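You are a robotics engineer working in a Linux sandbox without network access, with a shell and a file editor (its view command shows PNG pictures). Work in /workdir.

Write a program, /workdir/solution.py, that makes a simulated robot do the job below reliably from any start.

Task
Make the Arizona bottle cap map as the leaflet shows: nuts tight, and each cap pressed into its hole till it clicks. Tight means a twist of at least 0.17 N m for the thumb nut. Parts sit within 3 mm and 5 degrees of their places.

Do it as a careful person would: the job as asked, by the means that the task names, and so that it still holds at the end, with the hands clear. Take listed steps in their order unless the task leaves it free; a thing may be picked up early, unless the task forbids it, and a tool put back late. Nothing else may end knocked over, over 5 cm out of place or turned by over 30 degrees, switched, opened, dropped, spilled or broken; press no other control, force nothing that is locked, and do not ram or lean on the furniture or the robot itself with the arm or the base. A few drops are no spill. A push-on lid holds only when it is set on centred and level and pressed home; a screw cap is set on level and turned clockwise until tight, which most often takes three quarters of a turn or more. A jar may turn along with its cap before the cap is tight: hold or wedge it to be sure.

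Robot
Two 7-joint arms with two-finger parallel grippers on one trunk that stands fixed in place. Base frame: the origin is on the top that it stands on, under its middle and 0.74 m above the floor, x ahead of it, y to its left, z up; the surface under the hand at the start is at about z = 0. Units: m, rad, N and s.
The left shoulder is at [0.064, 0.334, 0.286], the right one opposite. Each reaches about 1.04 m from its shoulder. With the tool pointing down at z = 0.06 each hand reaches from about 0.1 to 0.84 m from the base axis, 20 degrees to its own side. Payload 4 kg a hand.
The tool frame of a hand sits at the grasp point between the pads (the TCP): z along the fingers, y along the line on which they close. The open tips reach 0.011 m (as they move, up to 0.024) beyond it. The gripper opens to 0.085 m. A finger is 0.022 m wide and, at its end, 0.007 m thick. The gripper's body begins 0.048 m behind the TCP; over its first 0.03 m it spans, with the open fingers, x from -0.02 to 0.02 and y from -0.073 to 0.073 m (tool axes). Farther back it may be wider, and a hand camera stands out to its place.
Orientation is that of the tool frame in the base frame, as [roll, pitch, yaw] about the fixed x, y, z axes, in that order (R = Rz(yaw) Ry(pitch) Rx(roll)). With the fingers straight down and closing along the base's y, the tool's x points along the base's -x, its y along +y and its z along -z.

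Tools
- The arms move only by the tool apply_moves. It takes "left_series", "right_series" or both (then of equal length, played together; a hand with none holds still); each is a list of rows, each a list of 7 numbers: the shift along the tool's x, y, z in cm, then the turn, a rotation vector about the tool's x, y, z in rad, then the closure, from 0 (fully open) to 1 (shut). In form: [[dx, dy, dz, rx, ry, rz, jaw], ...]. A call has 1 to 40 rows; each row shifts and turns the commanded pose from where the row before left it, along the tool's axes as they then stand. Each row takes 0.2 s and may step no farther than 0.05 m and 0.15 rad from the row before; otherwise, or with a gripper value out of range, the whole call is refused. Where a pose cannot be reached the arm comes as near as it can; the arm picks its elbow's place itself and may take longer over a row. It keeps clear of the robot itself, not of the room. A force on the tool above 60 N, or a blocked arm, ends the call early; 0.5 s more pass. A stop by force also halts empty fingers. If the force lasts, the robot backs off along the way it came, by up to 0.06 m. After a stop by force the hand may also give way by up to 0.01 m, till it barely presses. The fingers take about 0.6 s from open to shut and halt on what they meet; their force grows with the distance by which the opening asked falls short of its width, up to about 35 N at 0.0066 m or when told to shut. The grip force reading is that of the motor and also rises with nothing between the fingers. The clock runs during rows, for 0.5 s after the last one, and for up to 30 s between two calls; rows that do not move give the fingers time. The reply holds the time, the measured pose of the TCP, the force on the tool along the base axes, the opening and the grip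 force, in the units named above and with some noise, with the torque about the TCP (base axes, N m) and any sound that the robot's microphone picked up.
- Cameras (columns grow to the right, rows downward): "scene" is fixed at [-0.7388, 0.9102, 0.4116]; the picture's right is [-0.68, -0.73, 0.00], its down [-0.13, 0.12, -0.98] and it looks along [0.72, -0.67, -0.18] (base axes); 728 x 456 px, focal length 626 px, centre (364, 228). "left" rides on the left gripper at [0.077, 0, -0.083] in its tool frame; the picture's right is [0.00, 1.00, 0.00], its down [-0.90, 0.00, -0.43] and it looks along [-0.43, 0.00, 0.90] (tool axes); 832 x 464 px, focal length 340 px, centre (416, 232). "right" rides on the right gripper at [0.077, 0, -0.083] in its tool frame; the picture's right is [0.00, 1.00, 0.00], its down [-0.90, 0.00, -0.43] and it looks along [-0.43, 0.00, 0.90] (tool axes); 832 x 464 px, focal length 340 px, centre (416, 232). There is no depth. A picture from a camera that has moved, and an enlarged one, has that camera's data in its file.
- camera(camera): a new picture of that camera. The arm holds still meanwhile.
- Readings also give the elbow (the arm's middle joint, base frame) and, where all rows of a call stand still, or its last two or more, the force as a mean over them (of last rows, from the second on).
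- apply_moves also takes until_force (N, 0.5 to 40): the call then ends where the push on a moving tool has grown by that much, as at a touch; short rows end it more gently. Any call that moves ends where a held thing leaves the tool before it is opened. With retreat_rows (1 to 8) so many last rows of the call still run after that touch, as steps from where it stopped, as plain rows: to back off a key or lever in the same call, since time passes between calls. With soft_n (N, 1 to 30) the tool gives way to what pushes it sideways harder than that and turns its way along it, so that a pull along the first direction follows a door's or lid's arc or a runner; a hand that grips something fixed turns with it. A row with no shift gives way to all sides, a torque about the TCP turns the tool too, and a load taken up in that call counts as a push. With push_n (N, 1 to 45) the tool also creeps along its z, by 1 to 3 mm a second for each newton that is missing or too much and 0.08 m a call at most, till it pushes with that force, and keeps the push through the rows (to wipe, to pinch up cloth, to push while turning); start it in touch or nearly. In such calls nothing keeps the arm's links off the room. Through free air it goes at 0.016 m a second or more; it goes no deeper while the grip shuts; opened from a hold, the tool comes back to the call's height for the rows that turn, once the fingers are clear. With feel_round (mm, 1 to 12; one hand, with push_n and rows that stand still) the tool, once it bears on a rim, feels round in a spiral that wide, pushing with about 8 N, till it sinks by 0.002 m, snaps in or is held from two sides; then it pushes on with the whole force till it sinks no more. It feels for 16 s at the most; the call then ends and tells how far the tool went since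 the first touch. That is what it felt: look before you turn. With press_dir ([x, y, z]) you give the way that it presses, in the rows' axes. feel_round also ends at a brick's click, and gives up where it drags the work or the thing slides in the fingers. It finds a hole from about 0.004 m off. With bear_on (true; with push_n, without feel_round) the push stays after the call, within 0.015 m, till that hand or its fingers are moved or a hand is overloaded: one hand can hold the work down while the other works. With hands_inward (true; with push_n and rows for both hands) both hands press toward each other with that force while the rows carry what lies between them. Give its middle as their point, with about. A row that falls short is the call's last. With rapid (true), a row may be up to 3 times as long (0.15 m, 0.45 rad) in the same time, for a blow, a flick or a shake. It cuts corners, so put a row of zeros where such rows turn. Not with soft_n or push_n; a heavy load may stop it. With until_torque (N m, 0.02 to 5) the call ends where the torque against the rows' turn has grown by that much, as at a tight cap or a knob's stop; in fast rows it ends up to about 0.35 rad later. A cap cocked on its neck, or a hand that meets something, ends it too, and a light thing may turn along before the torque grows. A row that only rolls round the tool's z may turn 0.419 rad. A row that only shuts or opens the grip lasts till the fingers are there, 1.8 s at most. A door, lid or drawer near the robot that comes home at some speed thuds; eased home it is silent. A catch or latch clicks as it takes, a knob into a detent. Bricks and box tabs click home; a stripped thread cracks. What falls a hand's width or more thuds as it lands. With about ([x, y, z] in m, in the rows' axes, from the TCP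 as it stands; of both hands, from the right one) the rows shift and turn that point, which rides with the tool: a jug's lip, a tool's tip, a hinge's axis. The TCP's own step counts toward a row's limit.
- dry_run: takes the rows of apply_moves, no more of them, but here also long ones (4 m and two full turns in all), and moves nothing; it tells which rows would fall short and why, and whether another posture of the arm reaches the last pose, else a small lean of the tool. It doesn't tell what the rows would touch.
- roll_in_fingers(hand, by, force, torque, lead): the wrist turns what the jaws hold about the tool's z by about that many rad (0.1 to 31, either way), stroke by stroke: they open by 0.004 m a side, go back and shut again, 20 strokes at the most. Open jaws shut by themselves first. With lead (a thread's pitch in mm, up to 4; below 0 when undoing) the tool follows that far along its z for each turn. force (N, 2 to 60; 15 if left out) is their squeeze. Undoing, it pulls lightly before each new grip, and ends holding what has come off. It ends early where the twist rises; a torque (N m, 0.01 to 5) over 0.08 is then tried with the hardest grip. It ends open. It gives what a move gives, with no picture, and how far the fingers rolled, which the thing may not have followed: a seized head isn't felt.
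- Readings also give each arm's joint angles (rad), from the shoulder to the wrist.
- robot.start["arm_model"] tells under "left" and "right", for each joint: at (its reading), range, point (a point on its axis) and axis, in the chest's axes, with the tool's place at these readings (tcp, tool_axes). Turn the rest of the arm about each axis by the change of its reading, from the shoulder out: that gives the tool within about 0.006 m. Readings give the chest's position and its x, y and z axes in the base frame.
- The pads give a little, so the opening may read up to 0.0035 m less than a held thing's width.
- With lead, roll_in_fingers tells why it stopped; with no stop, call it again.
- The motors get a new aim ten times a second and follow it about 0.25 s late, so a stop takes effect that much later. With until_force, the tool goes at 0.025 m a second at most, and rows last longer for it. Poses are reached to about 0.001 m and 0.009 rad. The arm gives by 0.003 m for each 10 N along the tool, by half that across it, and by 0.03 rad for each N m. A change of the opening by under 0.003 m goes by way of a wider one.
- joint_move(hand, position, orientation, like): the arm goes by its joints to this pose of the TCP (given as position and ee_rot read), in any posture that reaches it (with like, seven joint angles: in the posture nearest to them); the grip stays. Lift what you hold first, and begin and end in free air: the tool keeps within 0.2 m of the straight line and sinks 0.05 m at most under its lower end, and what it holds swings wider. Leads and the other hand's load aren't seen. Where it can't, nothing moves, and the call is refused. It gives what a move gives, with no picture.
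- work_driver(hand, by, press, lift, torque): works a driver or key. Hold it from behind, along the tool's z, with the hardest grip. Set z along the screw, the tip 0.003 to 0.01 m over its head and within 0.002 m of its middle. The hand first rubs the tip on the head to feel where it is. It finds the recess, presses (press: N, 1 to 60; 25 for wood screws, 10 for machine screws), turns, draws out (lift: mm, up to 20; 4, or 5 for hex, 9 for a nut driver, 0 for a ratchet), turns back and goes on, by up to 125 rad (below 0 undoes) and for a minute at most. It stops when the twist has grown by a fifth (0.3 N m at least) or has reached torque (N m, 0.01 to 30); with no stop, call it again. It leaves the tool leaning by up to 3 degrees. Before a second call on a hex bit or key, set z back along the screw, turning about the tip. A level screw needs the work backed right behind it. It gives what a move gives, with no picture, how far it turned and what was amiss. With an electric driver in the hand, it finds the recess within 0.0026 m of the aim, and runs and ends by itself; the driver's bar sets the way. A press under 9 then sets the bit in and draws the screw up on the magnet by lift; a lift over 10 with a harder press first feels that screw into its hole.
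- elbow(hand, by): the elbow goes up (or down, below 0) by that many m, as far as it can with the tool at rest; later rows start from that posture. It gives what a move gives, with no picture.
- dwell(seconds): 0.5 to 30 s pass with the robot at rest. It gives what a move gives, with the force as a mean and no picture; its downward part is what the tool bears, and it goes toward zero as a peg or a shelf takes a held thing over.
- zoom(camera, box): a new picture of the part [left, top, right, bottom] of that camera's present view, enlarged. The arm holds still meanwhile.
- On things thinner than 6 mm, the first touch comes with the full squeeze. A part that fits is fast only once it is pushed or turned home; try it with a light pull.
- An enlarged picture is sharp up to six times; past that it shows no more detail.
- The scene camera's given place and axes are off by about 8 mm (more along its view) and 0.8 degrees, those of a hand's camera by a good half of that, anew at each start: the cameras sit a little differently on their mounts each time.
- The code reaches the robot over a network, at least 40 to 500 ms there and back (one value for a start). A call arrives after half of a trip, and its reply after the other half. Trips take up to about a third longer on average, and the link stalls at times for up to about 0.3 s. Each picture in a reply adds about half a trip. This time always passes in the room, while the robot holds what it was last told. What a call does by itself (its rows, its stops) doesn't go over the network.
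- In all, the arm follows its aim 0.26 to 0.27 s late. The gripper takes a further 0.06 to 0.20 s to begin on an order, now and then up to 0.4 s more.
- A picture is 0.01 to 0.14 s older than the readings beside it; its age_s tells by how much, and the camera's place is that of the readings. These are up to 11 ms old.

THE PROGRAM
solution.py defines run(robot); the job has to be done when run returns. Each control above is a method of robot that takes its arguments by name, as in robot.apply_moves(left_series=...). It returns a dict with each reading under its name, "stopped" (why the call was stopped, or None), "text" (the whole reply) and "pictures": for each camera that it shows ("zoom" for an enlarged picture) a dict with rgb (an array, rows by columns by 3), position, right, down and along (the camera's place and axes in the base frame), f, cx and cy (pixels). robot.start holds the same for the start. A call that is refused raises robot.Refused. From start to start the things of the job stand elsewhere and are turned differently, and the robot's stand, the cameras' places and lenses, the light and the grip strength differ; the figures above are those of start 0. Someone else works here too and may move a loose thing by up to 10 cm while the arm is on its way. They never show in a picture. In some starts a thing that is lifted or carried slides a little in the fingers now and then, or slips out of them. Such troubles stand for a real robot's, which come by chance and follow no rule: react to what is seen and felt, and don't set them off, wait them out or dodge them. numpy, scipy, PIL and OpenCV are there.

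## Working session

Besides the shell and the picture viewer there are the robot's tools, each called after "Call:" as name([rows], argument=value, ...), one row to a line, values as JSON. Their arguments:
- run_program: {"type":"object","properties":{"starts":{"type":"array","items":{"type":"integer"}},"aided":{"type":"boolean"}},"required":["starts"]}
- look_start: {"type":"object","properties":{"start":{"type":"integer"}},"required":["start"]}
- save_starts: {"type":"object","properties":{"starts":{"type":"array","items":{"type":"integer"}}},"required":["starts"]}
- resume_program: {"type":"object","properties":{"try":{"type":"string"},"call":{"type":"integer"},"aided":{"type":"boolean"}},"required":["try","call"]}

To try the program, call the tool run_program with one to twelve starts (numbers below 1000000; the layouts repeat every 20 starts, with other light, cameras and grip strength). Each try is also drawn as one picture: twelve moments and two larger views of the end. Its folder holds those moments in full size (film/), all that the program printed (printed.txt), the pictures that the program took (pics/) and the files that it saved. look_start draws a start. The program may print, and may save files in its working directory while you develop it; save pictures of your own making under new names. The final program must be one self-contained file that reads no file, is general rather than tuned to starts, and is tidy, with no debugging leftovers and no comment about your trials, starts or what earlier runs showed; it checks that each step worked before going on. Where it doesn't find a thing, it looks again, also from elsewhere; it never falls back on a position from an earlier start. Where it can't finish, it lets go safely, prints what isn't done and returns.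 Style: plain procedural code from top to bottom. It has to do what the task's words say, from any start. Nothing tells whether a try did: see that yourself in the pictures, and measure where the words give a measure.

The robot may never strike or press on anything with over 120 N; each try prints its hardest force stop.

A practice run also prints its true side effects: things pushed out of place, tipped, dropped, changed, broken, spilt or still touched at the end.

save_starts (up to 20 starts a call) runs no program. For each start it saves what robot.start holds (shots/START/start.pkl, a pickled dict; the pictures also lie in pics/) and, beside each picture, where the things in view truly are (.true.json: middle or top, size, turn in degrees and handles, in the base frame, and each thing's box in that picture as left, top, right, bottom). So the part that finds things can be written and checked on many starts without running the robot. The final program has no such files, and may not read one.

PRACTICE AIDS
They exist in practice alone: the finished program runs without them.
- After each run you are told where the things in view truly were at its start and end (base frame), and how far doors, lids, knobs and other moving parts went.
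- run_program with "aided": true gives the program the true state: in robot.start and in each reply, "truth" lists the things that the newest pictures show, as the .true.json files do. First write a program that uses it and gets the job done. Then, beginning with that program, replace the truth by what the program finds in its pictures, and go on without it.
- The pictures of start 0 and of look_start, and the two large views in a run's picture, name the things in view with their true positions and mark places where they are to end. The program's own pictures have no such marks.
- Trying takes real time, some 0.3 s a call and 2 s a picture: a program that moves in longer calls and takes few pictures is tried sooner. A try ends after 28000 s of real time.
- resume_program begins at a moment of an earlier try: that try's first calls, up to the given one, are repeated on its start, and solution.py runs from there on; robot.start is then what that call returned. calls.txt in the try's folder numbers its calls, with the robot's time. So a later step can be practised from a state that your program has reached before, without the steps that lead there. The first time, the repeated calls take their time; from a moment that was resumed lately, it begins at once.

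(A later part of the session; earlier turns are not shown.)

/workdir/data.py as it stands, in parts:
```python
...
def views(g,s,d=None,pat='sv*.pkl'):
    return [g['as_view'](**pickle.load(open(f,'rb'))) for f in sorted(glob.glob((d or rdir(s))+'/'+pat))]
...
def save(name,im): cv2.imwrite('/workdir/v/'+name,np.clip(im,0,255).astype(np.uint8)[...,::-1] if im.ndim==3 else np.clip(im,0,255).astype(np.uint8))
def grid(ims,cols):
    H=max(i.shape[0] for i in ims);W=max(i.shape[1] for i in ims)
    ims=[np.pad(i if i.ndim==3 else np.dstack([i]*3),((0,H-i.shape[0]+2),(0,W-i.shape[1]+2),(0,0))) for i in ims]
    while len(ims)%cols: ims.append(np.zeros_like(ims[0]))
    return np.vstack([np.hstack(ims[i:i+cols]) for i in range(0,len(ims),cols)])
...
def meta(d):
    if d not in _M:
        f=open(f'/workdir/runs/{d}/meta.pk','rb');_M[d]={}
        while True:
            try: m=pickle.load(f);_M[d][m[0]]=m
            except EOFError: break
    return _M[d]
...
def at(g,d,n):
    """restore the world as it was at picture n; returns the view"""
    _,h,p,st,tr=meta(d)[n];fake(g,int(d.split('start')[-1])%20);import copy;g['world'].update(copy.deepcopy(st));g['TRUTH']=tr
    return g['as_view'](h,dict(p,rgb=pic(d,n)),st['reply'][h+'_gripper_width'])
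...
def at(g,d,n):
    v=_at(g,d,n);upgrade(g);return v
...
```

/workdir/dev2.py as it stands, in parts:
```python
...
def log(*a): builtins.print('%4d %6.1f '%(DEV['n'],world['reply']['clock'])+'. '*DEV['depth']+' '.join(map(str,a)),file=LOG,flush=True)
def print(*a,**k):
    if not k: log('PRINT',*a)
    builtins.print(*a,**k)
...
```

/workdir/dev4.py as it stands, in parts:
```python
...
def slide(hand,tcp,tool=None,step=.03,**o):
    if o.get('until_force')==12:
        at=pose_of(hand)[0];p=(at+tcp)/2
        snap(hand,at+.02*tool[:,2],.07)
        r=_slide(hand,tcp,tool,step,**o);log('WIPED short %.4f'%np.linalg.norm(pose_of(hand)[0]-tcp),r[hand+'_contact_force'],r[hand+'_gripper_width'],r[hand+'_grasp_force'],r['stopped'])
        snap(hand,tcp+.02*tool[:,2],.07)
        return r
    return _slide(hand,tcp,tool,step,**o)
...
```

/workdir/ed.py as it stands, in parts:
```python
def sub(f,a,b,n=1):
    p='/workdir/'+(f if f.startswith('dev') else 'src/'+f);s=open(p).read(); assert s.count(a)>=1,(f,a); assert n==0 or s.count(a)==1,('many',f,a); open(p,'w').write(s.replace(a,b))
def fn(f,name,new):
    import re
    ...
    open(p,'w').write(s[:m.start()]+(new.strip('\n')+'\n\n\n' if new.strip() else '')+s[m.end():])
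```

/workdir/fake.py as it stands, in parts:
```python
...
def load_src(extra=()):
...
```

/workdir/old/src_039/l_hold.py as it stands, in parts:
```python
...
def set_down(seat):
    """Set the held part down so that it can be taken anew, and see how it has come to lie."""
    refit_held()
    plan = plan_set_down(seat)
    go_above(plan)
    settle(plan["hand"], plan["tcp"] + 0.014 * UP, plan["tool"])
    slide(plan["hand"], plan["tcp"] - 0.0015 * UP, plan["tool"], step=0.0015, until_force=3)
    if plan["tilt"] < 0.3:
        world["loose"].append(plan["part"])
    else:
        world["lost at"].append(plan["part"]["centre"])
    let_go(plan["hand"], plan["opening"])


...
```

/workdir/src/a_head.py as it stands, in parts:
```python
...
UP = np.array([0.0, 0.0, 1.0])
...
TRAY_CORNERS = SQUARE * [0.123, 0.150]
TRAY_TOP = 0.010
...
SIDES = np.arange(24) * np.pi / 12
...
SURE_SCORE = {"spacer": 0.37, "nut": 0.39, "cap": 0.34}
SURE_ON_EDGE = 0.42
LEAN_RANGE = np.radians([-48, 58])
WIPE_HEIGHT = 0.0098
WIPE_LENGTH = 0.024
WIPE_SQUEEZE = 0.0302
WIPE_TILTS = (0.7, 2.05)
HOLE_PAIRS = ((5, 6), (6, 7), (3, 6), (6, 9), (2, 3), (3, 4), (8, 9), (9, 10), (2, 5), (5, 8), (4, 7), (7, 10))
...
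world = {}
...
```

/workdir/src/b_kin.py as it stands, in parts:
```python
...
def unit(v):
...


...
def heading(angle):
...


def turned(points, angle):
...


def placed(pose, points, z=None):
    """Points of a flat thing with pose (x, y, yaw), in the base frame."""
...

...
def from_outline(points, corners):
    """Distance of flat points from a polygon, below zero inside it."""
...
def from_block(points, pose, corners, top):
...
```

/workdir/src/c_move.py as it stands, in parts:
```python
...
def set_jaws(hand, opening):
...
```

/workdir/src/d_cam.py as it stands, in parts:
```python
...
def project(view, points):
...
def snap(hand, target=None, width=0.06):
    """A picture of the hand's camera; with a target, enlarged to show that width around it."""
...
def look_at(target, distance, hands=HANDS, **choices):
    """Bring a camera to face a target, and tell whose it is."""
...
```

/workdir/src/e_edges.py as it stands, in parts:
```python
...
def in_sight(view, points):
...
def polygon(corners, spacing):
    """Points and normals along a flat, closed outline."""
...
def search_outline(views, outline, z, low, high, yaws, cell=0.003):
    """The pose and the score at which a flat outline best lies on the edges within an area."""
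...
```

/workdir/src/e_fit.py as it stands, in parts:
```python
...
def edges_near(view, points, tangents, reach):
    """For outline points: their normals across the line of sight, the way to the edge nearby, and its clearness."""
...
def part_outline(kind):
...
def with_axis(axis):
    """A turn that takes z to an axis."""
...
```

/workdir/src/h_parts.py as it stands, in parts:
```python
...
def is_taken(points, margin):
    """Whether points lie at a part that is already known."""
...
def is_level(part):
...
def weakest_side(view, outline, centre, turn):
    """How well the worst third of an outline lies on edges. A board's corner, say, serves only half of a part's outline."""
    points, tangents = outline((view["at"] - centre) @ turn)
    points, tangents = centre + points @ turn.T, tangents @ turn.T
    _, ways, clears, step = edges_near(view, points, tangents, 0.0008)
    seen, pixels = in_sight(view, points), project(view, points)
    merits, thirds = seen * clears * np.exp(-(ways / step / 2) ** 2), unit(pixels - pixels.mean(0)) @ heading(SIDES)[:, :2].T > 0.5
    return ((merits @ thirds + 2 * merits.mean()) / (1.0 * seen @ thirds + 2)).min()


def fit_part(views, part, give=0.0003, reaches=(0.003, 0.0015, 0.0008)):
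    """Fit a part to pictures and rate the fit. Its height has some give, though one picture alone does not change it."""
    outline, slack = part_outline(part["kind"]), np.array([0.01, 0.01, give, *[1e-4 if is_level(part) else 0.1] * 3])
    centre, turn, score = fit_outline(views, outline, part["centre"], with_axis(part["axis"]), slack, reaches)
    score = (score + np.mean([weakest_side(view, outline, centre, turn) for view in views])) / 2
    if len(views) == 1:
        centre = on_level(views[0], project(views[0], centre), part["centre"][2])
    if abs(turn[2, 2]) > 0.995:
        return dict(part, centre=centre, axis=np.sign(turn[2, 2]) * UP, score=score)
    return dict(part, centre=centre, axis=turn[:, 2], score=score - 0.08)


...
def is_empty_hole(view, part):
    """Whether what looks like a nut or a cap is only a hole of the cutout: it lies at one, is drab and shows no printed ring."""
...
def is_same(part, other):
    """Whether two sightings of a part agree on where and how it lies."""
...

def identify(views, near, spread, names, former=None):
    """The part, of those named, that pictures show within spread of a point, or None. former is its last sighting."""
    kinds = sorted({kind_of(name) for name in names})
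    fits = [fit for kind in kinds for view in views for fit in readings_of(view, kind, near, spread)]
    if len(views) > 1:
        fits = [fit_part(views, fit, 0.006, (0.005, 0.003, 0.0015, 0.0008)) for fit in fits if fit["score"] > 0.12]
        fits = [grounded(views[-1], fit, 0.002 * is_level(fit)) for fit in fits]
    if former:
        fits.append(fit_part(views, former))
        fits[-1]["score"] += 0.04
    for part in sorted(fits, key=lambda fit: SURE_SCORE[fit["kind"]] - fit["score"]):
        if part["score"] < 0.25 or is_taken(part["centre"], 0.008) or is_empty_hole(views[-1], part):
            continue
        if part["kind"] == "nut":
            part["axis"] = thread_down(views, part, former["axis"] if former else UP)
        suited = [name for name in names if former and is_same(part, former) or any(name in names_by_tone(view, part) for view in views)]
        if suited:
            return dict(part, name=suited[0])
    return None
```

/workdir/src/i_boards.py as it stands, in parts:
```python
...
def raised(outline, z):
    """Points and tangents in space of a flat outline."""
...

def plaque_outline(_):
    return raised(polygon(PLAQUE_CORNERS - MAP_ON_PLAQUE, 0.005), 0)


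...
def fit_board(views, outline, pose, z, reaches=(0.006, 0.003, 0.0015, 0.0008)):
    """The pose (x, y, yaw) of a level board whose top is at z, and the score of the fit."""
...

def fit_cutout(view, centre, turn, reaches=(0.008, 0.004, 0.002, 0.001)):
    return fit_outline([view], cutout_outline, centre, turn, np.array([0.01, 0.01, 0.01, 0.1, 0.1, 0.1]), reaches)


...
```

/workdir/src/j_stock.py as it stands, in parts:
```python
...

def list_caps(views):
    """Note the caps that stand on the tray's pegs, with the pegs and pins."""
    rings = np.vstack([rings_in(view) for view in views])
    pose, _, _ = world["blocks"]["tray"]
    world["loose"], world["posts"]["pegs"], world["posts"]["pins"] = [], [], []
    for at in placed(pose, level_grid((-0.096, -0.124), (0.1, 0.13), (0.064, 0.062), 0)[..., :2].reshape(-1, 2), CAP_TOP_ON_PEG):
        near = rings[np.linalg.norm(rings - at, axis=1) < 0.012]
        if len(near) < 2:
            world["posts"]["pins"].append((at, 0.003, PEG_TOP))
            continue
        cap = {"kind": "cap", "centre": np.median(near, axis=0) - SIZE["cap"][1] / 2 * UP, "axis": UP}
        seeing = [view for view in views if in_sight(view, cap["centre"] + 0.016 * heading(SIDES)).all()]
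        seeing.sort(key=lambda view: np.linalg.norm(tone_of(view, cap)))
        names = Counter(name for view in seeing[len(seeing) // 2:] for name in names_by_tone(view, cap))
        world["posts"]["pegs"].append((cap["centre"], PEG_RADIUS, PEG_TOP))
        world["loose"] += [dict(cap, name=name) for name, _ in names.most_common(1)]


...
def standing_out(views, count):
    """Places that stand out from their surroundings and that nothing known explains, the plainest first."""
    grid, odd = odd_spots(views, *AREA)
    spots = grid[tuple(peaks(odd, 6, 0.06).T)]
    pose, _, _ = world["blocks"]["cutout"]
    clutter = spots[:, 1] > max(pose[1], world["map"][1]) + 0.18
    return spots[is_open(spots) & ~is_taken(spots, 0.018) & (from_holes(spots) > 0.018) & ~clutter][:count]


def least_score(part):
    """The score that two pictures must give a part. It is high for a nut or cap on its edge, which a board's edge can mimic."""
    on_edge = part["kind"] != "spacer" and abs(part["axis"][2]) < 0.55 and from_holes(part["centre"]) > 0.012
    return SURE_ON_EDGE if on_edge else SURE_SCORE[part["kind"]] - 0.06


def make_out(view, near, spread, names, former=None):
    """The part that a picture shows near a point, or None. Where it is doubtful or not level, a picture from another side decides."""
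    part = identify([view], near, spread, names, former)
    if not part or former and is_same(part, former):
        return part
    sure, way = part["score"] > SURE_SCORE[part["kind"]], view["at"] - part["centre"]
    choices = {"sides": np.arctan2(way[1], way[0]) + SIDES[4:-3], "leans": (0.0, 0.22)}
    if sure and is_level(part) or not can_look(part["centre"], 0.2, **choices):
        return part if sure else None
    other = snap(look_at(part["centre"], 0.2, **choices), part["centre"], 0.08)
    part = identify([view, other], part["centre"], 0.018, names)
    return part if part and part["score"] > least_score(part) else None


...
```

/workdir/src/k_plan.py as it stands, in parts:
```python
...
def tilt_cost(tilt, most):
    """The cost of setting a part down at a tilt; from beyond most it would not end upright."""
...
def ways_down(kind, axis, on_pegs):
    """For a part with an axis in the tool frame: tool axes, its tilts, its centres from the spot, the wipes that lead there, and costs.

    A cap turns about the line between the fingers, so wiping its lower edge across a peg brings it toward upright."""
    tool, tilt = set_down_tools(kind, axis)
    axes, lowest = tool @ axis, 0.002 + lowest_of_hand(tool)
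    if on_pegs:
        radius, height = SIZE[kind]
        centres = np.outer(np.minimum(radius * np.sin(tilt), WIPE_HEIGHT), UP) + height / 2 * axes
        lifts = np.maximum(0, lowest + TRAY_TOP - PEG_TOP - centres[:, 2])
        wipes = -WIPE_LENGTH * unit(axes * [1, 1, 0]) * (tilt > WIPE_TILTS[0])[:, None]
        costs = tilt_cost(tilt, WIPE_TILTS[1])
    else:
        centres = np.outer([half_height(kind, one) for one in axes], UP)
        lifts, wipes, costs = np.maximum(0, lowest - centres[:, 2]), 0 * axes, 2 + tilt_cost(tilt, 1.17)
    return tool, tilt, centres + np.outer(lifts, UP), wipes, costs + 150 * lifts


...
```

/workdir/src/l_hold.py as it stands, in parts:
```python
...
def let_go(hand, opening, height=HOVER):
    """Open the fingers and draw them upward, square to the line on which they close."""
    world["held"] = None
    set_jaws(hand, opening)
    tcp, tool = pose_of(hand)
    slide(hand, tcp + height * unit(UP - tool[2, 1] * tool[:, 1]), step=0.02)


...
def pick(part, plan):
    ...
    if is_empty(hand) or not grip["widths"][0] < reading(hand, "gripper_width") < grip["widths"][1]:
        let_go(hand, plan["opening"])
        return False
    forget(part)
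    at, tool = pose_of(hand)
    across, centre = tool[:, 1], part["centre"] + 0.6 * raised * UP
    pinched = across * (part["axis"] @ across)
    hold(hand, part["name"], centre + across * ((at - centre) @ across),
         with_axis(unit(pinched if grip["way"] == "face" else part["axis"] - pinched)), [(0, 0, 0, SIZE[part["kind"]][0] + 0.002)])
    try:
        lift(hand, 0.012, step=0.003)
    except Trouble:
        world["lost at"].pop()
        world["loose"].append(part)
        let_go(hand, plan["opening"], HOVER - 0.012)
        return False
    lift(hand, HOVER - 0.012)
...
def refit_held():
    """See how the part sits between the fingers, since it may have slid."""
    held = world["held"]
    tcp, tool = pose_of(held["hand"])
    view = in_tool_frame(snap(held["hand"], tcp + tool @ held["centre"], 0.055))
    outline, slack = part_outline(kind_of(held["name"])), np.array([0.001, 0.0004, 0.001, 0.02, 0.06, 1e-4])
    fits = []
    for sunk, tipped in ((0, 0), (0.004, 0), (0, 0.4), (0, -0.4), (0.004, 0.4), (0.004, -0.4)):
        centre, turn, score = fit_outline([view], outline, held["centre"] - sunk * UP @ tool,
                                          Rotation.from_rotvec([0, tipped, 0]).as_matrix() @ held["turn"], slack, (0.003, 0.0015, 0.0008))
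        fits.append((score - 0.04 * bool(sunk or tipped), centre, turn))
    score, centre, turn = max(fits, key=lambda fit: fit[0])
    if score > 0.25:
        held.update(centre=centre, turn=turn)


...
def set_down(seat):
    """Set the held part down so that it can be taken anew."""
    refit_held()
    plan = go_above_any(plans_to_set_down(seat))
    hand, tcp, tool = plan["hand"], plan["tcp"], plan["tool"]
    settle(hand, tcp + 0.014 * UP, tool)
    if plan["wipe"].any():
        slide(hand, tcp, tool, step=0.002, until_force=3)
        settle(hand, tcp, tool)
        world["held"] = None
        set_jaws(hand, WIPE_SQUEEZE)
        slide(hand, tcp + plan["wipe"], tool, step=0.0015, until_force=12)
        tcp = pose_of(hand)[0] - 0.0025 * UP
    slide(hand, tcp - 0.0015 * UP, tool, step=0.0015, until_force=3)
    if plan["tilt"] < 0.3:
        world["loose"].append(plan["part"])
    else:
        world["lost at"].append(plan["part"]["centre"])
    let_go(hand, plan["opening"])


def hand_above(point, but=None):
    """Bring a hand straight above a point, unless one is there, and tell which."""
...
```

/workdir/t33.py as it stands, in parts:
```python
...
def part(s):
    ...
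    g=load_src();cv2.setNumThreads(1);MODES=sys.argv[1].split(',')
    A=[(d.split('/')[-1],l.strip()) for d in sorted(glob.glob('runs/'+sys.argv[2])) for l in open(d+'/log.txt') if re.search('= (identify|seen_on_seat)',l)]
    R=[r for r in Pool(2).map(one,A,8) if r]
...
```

View /workdir/v/a.png

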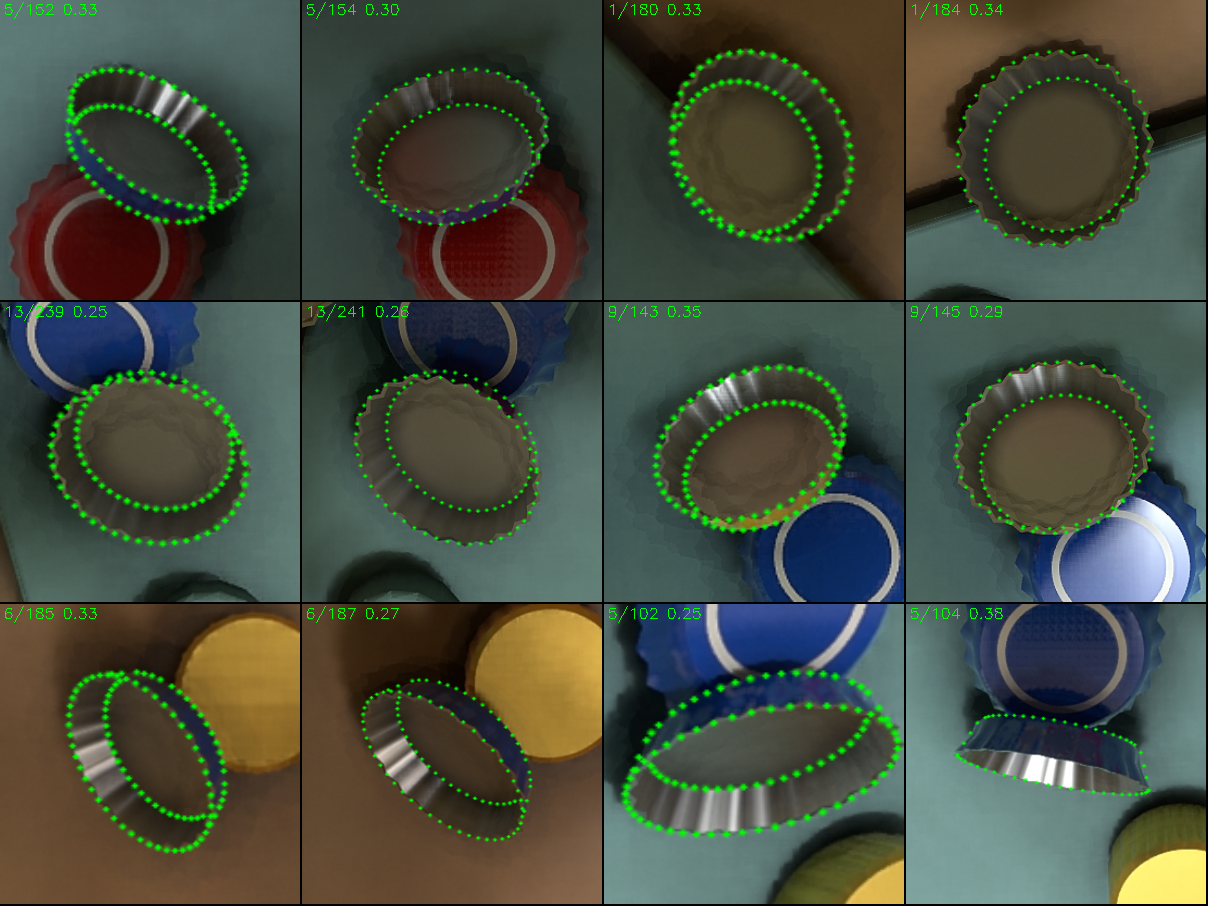

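```bash
cd /workdir; cat > /tmp/d6.py <<'E'
from t33 import *
import t33;g=t33.g=load_src();cv2.setNumThreads(1);UP=g['UP'];unit=g['unit']
def sil(view,part,reach):
    turn=g['with_axis'](part['axis']);P,T=g['part_outline'](part['kind'])((view['at']-part['centre'])@turn)
    P,T=part['centre']+P@turn.T,T@turn.T;px=g['project'](view,P).astype(np.float32)
    hull=cv2.convexHull(px);scale=view['f']/np.linalg.norm(view['at']-part['centre'])
    on=np.array([cv2.pointPolygonTest(hull,tuple(map(float,p)),True) for p in px])<.0005*scale
    P,T,px=P[on],T[on],px[on]
    N,ways,cl,step=g['edges_near'](view,P,T,reach);m=cl*np.exp(-(ways/step/2)**2)*g['in_sight'](view,P)
    n2=unit(N@view['axes'][:,:2]);n2*=np.sign((n2*(px-px.mean(0))).sum(1))[:,None]
    G=n2@g['heading'](g['SIDES'])[:,:2].T>.75
    return m.mean(),((m@G+.3*m.mean())/(G.sum(0)+1)).min()
C=[]
for d in sorted(glob.glob('runs/039_*'))+sorted(glob.glob('runs/040_*')):
    L=open(d+'/log.txt').read().split('\n');d=d.split('/')[-1]
    for l in L:
        m=re.search(r'identify \[V(\d+),V(\d+)\] .* -> (\w+\(.*)',l)
        if m and part(m[3])['score']<.45: C.append((d,int(m[1]),int(m[2]),part(m[3])))
def one(c):
    d,a,b,p=c;V=[at(g,d,n) for n in(a,b)]
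    T=[t for t in (meta(d)[b][4] or []) if np.linalg.norm(np.subtract(t['centre'],p['centre']))<.008]
    r=np.array([[sil(v,p,x) for v in V] for x in(.0015,.003)])
    return ('T' if T else 'b' if p['name']=='blue' else '-'),'%-9s %-4s z%5.2f s%.2f h%d'%(d[1:3]+'/'+d[9:]+'/%d'%b,p['name'][:4],p['axis'][2],p['score'],g['from_holes'](p['centre'])<.012),'  '.join('%.2f %.2f w%.2f %.2f'%(*q[:,0],*q[:,1]) for q in r).replace('0.','.')
for r in sorted(Pool(2).map(one,C)): print(*r)
E
./py /tmp/d6.py
```

```text
- 39/1/406  yell z-0.08 s0.27 h0 .60 .47 w.05 .04  .76 .53 w.06 .04
- 39/17/609 nut  z 0.32 s0.27 h0 .47 .49 w.12 .11  .57 .52 w.09 .10
- 39/17/636 nut  z 0.26 s0.39 h0 .59 .64 w.03 .03  .60 .64 w.05 .03
- 39/17/680 nut  z 0.29 s0.39 h0 .65 .56 w.04 .05  .67 .60 w.07 .02
- 39/2/329  yell z-0.01 s0.32 h0 .71 .30 w.08 .03  .77 .32 w.08 .02
- 39/2/504  yell z-1.00 s0.28 h1 .30 .31 w.13 .01  .55 .37 w.32 .15
- 39/2/663  yell z-0.51 s0.29 h0 .79 .18 w.07 .00  .82 .23 w.06 .01
- 39/2/745  yell z 0.27 s0.41 h0 .73 .54 w.08 .06  .62 .67 w.06 .08
- 39/2/763  yell z-0.36 s0.35 h0 .53 .64 w.06 .07  .76 .73 w.08 .08
- 39/2/773  yell z-0.37 s0.26 h0 .71 .10 w.07 .02  .83 .13 w.10 .05
- 39/2/784  yell z 0.15 s0.26 h0 .23 .78 w.02 .06  .26 .62 w.02 .05
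- 39/2/795  yell z 0.36 s0.27 h0 .55 .57 w.06 .09  .69 .59 w.08 .09
- 39/2/804  yell z 0.41 s0.26 h0 .14 .74 w.01 .08  .16 .61 w.02 .07
- 39/2/856  yell z 0.38 s0.36 h0 .24 .86 w.01 .10  .23 .83 w.01 .09
- 40/3/79   red  z-0.10 s0.33 h0 .71 .43 w.08 .04  .79 .43 w.08 .03
- 40/6/124  red  z 0.07 s0.25 h0 .68 .30 w.06 .05  .62 .36 w.05 .03
T 39/1/395  yell z-0.74 s0.26 h0 .25 .30 w.10 .18  .32 .38 w.18 .23
T 39/1/409  yell z-0.77 s0.31 h0 .34 .28 w.14 .12  .47 .39 w.21 .22
T 39/12/394 red  z 0.98 s0.37 h1 .46 .53 w.28 .19  .53 .60 w.27 .28
T 39/2/399  yell z 0.32 s0.43 h1 .58 .42 w.19 .13  .55 .44 w.17 .28
T 39/2/422  yell z 0.63 s0.34 h1 .37 .26 w.18 .10  .48 .49 w.29 .17
T 39/2/435  yell z-1.00 s0.33 h1 .40 .49 w.21 .20  .52 .59 w.27 .32
T 39/2/516  yell z-1.00 s0.33 h1 .39 .31 w.15 .13  .59 .54 w.25 .25
T 39/2/582  yell z-1.00 s0.31 h1 .38 .47 w.18 .20  .57 .60 w.41 .21
T 39/2/587  yell z 0.70 s0.44 h1 .46 .36 w.13 .19  .55 .46 w.35 .17
T 39/2/590  yell z-1.00 s0.36 h1 .36 .47 w.01 .01  .45 .48 w.07 .15
T 39/2/597  yell z-1.00 s0.34 h1 .38 .44 w.04 .11  .50 .56 w.17 .27
T 39/3/107  spac z-0.00 s0.33 h0 .45 .63 w.08 .29  .59 .54 w.18 .22
T 39/3/230  spac z-0.00 s0.42 h0 .72 .62 w.51 .48  .57 .62 w.19 .43
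T 39/3/412  spac z 0.00 s0.40 h0 .56 .67 w.35 .38  .50 .65 w.28 .44
T 39/3/871  red  z-0.85 s0.36 h0 .23 .32 w.07 .17  .40 .44 w.23 .27
T 39/4/430  yell z-0.77 s0.31 h0 .40 .24 w.17 .14  .49 .33 w.26 .22
T 39/5/267  yell z 0.95 s0.41 h1 .44 .53 w.10 .17  .52 .65 w.18 .35
T 39/8/775  yell z 0.83 s0.41 h0 .57 .43 w.25 .21  .72 .57 w.36 .26
T 39/8/857  yell z-0.81 s0.37 h0 .22 .38 w.10 .23  .33 .50 w.16 .40
T 40/11/230 whit z-1.00 s0.40 h0 .31 .22 w.17 .14  .30 .20 w.11 .08
T 40/13/241 red  z-0.85 s0.28 h0 .27 .29 w.15 .14  .39 .37 w.29 .18
T 40/13/244 red  z-0.86 s0.29 h0 .32 .48 w.21 .25  .41 .49 w.20 .28
T 40/6/103  yell z 0.82 s0.42 h0 .50 .47 w.18 .14  .66 .59 w.28 .22
T 40/6/187  blue z-0.60 s0.29 h0 .47 .53 w.16 .23  .55 .63 w.37 .43
T 40/6/219  blue z 0.93 s0.38 h0 .58 .23 w.17 .14  .64 .34 w.14 .21
T 40/6/76   yell z-0.84 s0.35 h0 .31 .29 w.08 .10  .37 .37 w.21 .19
T 40/9/126  yell z 1.00 s0.39 h0 .16 .31 w.07 .15  .27 .41 w.06 .14
T 40/9/145  yell z-0.69 s0.28 h0 .37 .34 w.12 .12  .48 .35 w.13 .15
b 39/12/725 blue z-0.85 s0.27 h0 .43 .40 w.21 .19  .50 .51 w.30 .38
b 39/12/785 blue z-0.80 s0.35 h0 .33 .25 w.19 .18  .38 .26 w.23 .11
b 39/12/794 blue z-0.84 s0.26 h0 .45 .31 w.25 .10  .43 .39 w.22 .15
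b 39/12/929 blue z-0.83 s0.34 h0 .37 .27 w.21 .21  .42 .25 w.22 .11
b 39/4/921  blue z 0.99 s0.43 h1 .35 .43 w.17 .16  .44 .52 w.22 .27
b 40/1/173  blue z-0.78 s0.26 h0 .48 .21 w.18 .07  .54 .32 w.32 .21
b 40/1/184  blue z-0.77 s0.29 h0 .28 .20 w.18 .11  .37 .28 w.25 .17
b 40/1/232  blue z-0.79 s0.30 h0 .43 .48 w.11 .20  .56 .53 w.19 .28
b 40/1/262  blue z-0.75 s0.27 h0 .27 .28 w.12 .09  .37 .38 w.24 .22
b 40/1/281  blue z-0.76 s0.32 h0 .27 .19 w.10 .09  .32 .37 w.12 .23
b 40/11/333 blue z-0.91 s0.34 h0 .20 .26 w.08 .15  .31 .42 w.17 .31
b 40/3/255  blue z 0.83 s0.43 h0 .48 .38 w.26 .16  .56 .51 w.34 .27
b 40/3/285  blue z 1.00 s0.42 h0 .14 .20 w.04 .11  .20 .28 w.01 .16
b 40/5/101  blue z 0.40 s0.27 h0 .40 .53 w.05 .04  .40 .59 w.02 .05
b 40/5/104  blue z-0.56 s0.32 h0 .46 .58 w.27 .07  .44 .54 w.31 .12
b 40/5/154  blue z-0.52 s0.27 h0 .39 .40 w.20 .21  .44 .46 w.27 .23
b 40/5/230  blue z-0.50 s0.30 h0 .51 .59 w.04 .05  .58 .58 w.04 .05
b 40/5/233  blue z-0.03 s0.33 h0 .13 .85 w.01 .09  .15 .82 w.01 .08
b 40/5/406  blue z-0.53 s0.33 h0 .44 .49 w.14 .21  .49 .49 w.24 .26
b 40/5/88   blue z 0.17 s0.25 h0 .06 .72 w.03 .05  .03 .70 w.01 .06
b 40/7/306  blue z-0.04 s0.30 h0 .18 .83 w.06 .06  .23 .84 w.02 .06
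```

```bash
cd /workdir; cat > /tmp/p2.py <<'E'
from ed import *
sub('a_head.py','\nSURE_ON_EDGE = 0.42','')
sub('a_head.py','WIPE_SQUEEZE = 0.0302\n','')
fn('j_stock.py','least_score','')
sub('j_stock.py','return part if part and part["score"] > least_score(part) else None','return part if part and (part["score"] > SURE_SCORE[part["kind"]] - 0.06 or not is_level(part)) else None')
sub('h_parts.py','def fit_part(','''def closedness(view, part):
    """How well a part's silhouette lies on edges where it does so least. The straight edges of boards leave its ends open."""
    turn = with_axis(part["axis"])
    points, tangents = part_outline(part["kind"])((view["at"] - part["centre"]) @ turn)
    points, tangents = part["centre"] + points @ turn.T, tangents @ turn.T
    across, spread = (points - part["centre"]) @ view["axes"][:, :2], project(view, points) - project(view, part["centre"])
    hull = spread[cv2.convexHull(spread.astype(np.float32), returnPoints=False)[:, 0]]
    outer = from_outline(spread, hull) > -0.0005 * view["f"] / np.linalg.norm(view["at"] - part["centre"])
    normals, ways, clears, step = edges_near(view, points[outer], tangents[outer], 0.003)
    merits, normals = clears * np.exp(-(ways / step / 2) ** 2) * in_sight(view, points[outer]), unit(normals @ view["axes"][:, :2])
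    sectors = normals * np.sign((normals * spread[outer]).sum(1, keepdims=True)) @ heading(SIDES)[:, :2].T > 0.75
    return ((merits @ sectors + 0.3 * merits.mean()) / (sectors.sum(0) + 1)).min()


def fit_part(''')
sub('h_parts.py','across, spread = (points - part["centre"]) @ view["axes"][:, :2], project(view, points) - project(view, part["centre"])','spread = project(view, points) - project(view, part["centre"])')
sub('h_parts.py','''        if part["score"] < 0.25 or is_taken(part["centre"], 0.008) or is_empty_hole(views[-1], part):
            continue
''','''        if not is_plausible(views, part, former) or is_taken(part["centre"], 0.008) or is_empty_hole(views[-1], part):
            continue
''')
sub('h_parts.py','def identify(','''def is_plausible(views, part, former):
    """Whether a fit is good enough. A tilted part shows fewer sharp edges, but its silhouette must be closed."""
    if is_level(part) or part["score"] < 0.2:
        return part["score"] > 0.25
    least = 0.06 if former and is_same(part, former) else 0.1 if len(views) == 1 else 0.125
    return np.mean([closedness(view, part) for view in views]) > least


def identify(''')
sub('l_hold.py','''        world["held"] = None
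        set_jaws(hand, WIPE_SQUEEZE)
        slide(hand, tcp + plan["wipe"], tool, step=0.0015, until_force=12)
''','''        world["held"] = None
        slide(hand, tcp + plan["wipe"], tool, step=0.0015, until_force=8)
''')
sub('l_hold.py','''    let_go(plan["hand"], plan["opening"])
''' if 0 else '''        world["lost at"].append(plan["part"]["centre"])
    let_go(hand, plan["opening"])
''','''        world["lost at"].append(plan["part"]["centre"])
    let_go(hand, plan["opening"])
    if plan["wipe"].any():
        locate_tray()
''')
sub('k_plan.py','costs = tilt_cost(tilt, WIPE_TILTS[1])','costs = tilt_cost(tilt, WIPE_TILTS[1]) + 5 * np.clip(tilt - 1.5, 0, 0.4)')
sub('i_boards.py','def plaque_outline(_):','''def tray_outline(_):
    return raised(polygon(TRAY_CORNERS, 0.005), 0)


def plaque_outline(_):''')
sub('i_boards.py','def fit_cutout(','''def locate_tray():
    """Measure the tray anew, since it slides easily, and move its pegs and what lies on it along."""
    before = world["blocks"]["tray"][0]
    view = snap(look_at(np.append(before[:2], TRAY_TOP), 0.3))
    rough, _ = search_outline([view], polygon(TRAY_CORNERS, 0.003), TRAY_TOP, before[:2] - 0.3, before[:2] + 0.3,
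                              before[2] + np.radians(np.arange(-30, 31, 1.5)))
    pose, score = max((fit_board([view], tray_outline, guess, TRAY_TOP) for guess in (before, rough)), key=lambda fit: fit[1])
    if score > 0.3 and np.abs(placed(pose, TRAY_CORNERS) - placed(before, TRAY_CORNERS)).max() > 0.003:
        def along(point):
            return placed(pose, turned(point[:2] - before[:2], -before[2]), point[2])
        for part in world["loose"]:
            if from_block(part["centre"] * [1, 1, 0], *world["blocks"]["tray"]) < 0:
                part["centre"] = along(part["centre"])
        for name in ("pegs", "pins"):
            world["posts"][name] = [(along(at), radius, top) for at, radius, top in world["posts"][name]]
        world["blocks"]["tray"] = (pose, TRAY_CORNERS, TRAY_TOP)


def fit_cutout(''')
sub('j_stock.py','''    list_caps(views)
''','''    world["blocks"]["tray"] = (fit_board(views, tray_outline, tray, TRAY_TOP)[0], TRAY_CORNERS, TRAY_TOP)
    list_caps(views)
''')
E
./py /tmp/p2.py; ./mk.sh; python3 und.py; cat src/f_calib.py | head -70
cat > /tmp/d7.py <<'E'
from t33 import *
import t33;g=t33.g=load_src();W=g['world']
for s in(1,3,5,6,7,9,11,13):
    d=f'040_start{s}';M=meta(d);ns=sorted(M);at(g,d,ns[16]);mount=W['mount'];tray=W['blocks']['tray'][0];pegs=np.array([p[0][:2] for p in W['posts']['pegs']])
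    V=[]
    for n in ns[:13]: v=at(g,d,n);W['mount']=mount;V.append(g['as_view'](v['hand'],v['picture'],v['opening']))
    f=lambda V,t:g['fit_board'](V,g['tray_outline'],t,.01)
    p,sc=f(V,tray);G=g['placed'](p,g['level_grid']((-0.096,-0.124),(0.1,0.13),(0.064,0.062),0)[...,:2].reshape(-1,2))
    e=np.array([q-G[np.linalg.norm(G-q,axis=1).argmin()] for q in pegs]).mean(0)
    print(s,tray,p,'%.2f'%sc,'peg off',e,[(np.round(1000*(f([v],p)[0]-p)[:2],1).tolist(),round(f([v],p)[1],2)) for v in V[2:5]])
v=at(g,'040_start6',284);o=at(g,'040_start6',286) if 286 in meta('040_start6') else v
save('a.png',grid([cv2.resize(x['rgb'],None,fx=.7,fy=.7) for x in(v,o)],2))
E
./py /tmp/d7.py; W=160 ./lv.sh 040_start6 284 288 | cut -c1-170
```

```text
unused ['run']
# ---------------------------------------------------------------- calibration

def ring_centre(view, whiteness, centre):
    """The middle of the ring printed on a level cap, or None where no clean ring shows."""
    _, normals = circle(0, 1, 40)
    offsets = np.linspace(-0.0024, 0.0024, 25)
    basis = np.column_stack([normals, np.ones(len(normals))])
    for _ in range(3):
        flat = centre[:2] + normals[:, None] * (RING_RADIUS + offsets)[:, None]
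        across = sample(view, np.dstack([flat, np.full(flat.shape[:2], centre[2])]), whiteness)
        across = across - np.linspace(across[:, 0], across[:, -1], len(offsets)).T
        across *= np.sign(across.sum())
        weight = np.maximum(across - 0.3 * across.max(1, keepdims=True), 1e-9)
        found = weight @ offsets / weight.sum(1)
        change = np.linalg.lstsq(basis, found, rcond=None)[0]
        centre = centre + [change[0], change[1], 0]
    clean = np.std(found - basis @ change) < 0.0003 and abs(change[2]) < 0.0009
    return centre if clean and in_sight(view, centre + 0.011 * heading(SIDES)).all() else None


def rings_in(view):
    """The rings of the caps that stand on their pegs."""
    cell = 0.0008
    grid = level_grid((0.05, -0.6), (0.65, 0.15), cell, CAP_TOP_ON_PEG)
    whiteness = view["rgb"].min(-1)
    off = np.linalg.norm(np.mgrid[-14:15, -14:15], axis=0) * cell - RING_RADIUS
    kernel = (1 - (off / 0.001) ** 2) * np.exp(-(off / 0.001) ** 2 / 2)
    flat = sample(view, grid, whiteness)
    inside = (np.abs(off) < 0.0022).astype(np.float32)
    kernel = ((kernel - np.average(kernel, weights=inside)) * inside).astype(np.float32)
    mean, square = (cv2.filter2D(image, -1, inside / inside.sum()) for image in (flat, flat ** 2))
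    score = cv2.filter2D(flat, -1, kernel) / np.sqrt((np.abs(square - mean ** 2) + 4) * inside.sum() * (kernel ** 2).sum())
    found = [ring_centre(view, whiteness, grid[tuple(at)]) for at in peaks(np.abs(score), 18, 0.35)[:25]]
    return np.array([centre for centre in found if centre is not None]).reshape(-1, 3)


def fit_mount(hand, views):
    """Find how the camera sits on the hand, from the same rings seen from several sides."""
    for _ in range(2):
        places, seen = [], []
        for view in views:
            view.update(mounted(view["picture"], world["mount"][hand]))
            for centre in rings_in(view):
                known = [i for i, place in enumerate(places) if np.linalg.norm(place - centre) < 0.03]
                seen.append((view["picture"], known[0] if known else len(places), project(view, centre)))
                places += [] if known else [centre]

        def misses(x):
            cameras = {id(view["picture"]): mounted(view["picture"], x[:6]) for view in views}
            rings = np.column_stack([x[6:].reshape(-1, 2), np.full(len(places), CAP_TOP_ON_PEG)])
            return np.concatenate([project(cameras[id(picture)], rings[i]) - pixel for picture, i, pixel in seen]
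                                  + [x[:6] / [0.03, 0.03, 0.03, 0.06, 0.06, 0.06]])

        if len(seen) - len(places) < 8:
            return False
        fit = least_squares(misses, [*world["mount"][hand], *np.array(places)[:, :2].ravel()],
                            loss="soft_l1", f_scale=0.2, x_scale=0.001)
        world["mount"][hand] = fit.x[:6]
    for view in views:
        view.update(mounted(view["picture"], fit.x[:6]))
        view.pop("free", None)
    return np.median(np.abs(fit.fun)) < 0.3


1 [ 0.333 -0.204  0.   ] [ 0.334  -0.205   0.0015] 0.54 peg off [-0.0009  0.0005] [([-2.0, 1.0], np.float64(0.62)), ([0.4, 0.6], np.float64(0.62)), ([-0.9, 0.7], np.float64(0.6))]
3 [ 0.384 -0.204  0.   ] [ 0.3836 -0.2058  0.0033] 0.51 peg off [-0.0008  0.0006] [([-1.1, 2.4], np.float64(0.62)), ([-0.4, 0.8], np.float64(0.61)), ([-1.0, 0.8], np.float64(0.59))]
5 [ 0.333 -0.204  0.   ] [ 0.3342 -0.2051  0.001 ] 0.52 peg off [-0.0008  0.0004] [([-1.6, 1.2], np.float64(0.62)), ([0.1, 0.7], np.float64(0.61)), ([-0.9, 1.1], np.float64(0.6))]
6 [ 0.384 -0.303  0.   ] [ 0.3841 -0.3051  0.0006] 0.55 peg off [-0.0011  0.0003] [([-1.4, 0.2], np.float64(0.57)), ([-0.0, -0.0], np.float64(0.78)), ([-1.9, 0.4], np.float64(0.63))]
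7 [ 0.333 -0.255  0.   ] [ 0.334  -0.2548  0.0007] 0.57 peg off [-0.0012  0.0001] [([-2.1, 0.4], np.float64(0.59)), ([0.1, 0.4], np.float64(0.79)), ([-2.3, 0.3], np.float64(0.63))]
9 [ 0.282 -0.255  0.   ] [ 0.2833 -0.2569  0.0004] 0.56 peg off [-0.0006  0.0011] [([-0.5, 1.1], np.float64(0.64)), ([0.2, 2.4], np.float64(0.62)), ([-1.0, 0.3], np.float64(0.61))]
11 [ 0.384 -0.207  0.   ] [ 0.3835 -0.2052  0.0016] 0.53 peg off [-0.0008 -0.0001] [([-1.6, 1.0], np.float64(0.63)), ([-0.2, 0.1], np.float64(0.67)), ([-2.3, 0.2], np.float64(0.61))]
13 [ 0.333 -0.204  0.   ] [ 0.3338 -0.2052  0.0015] 0.50 peg off [-0.0008  0.0004] [([-1.6, 1.1], np.float64(0.6)), ([0.3, 0.9], np.float64(0.62)), ([-0.7, 1.3], np.float64(0.6))]
 284 589.6 . = identify [V284] [.2024 -.1089 .006] .0450 [blue] None -> blue([.2458 -.1019 .0157][.15 .95 .29] .37) 
 286 602.5 . = identify [V284,V286] [.2458 -.1019 .0157] .0180 [blue] -> None 
 286 602.5 . = make_out V284 [.2024 -.1089 .006] .0450 [blue] -> None 
 286 602.5 > overview
```

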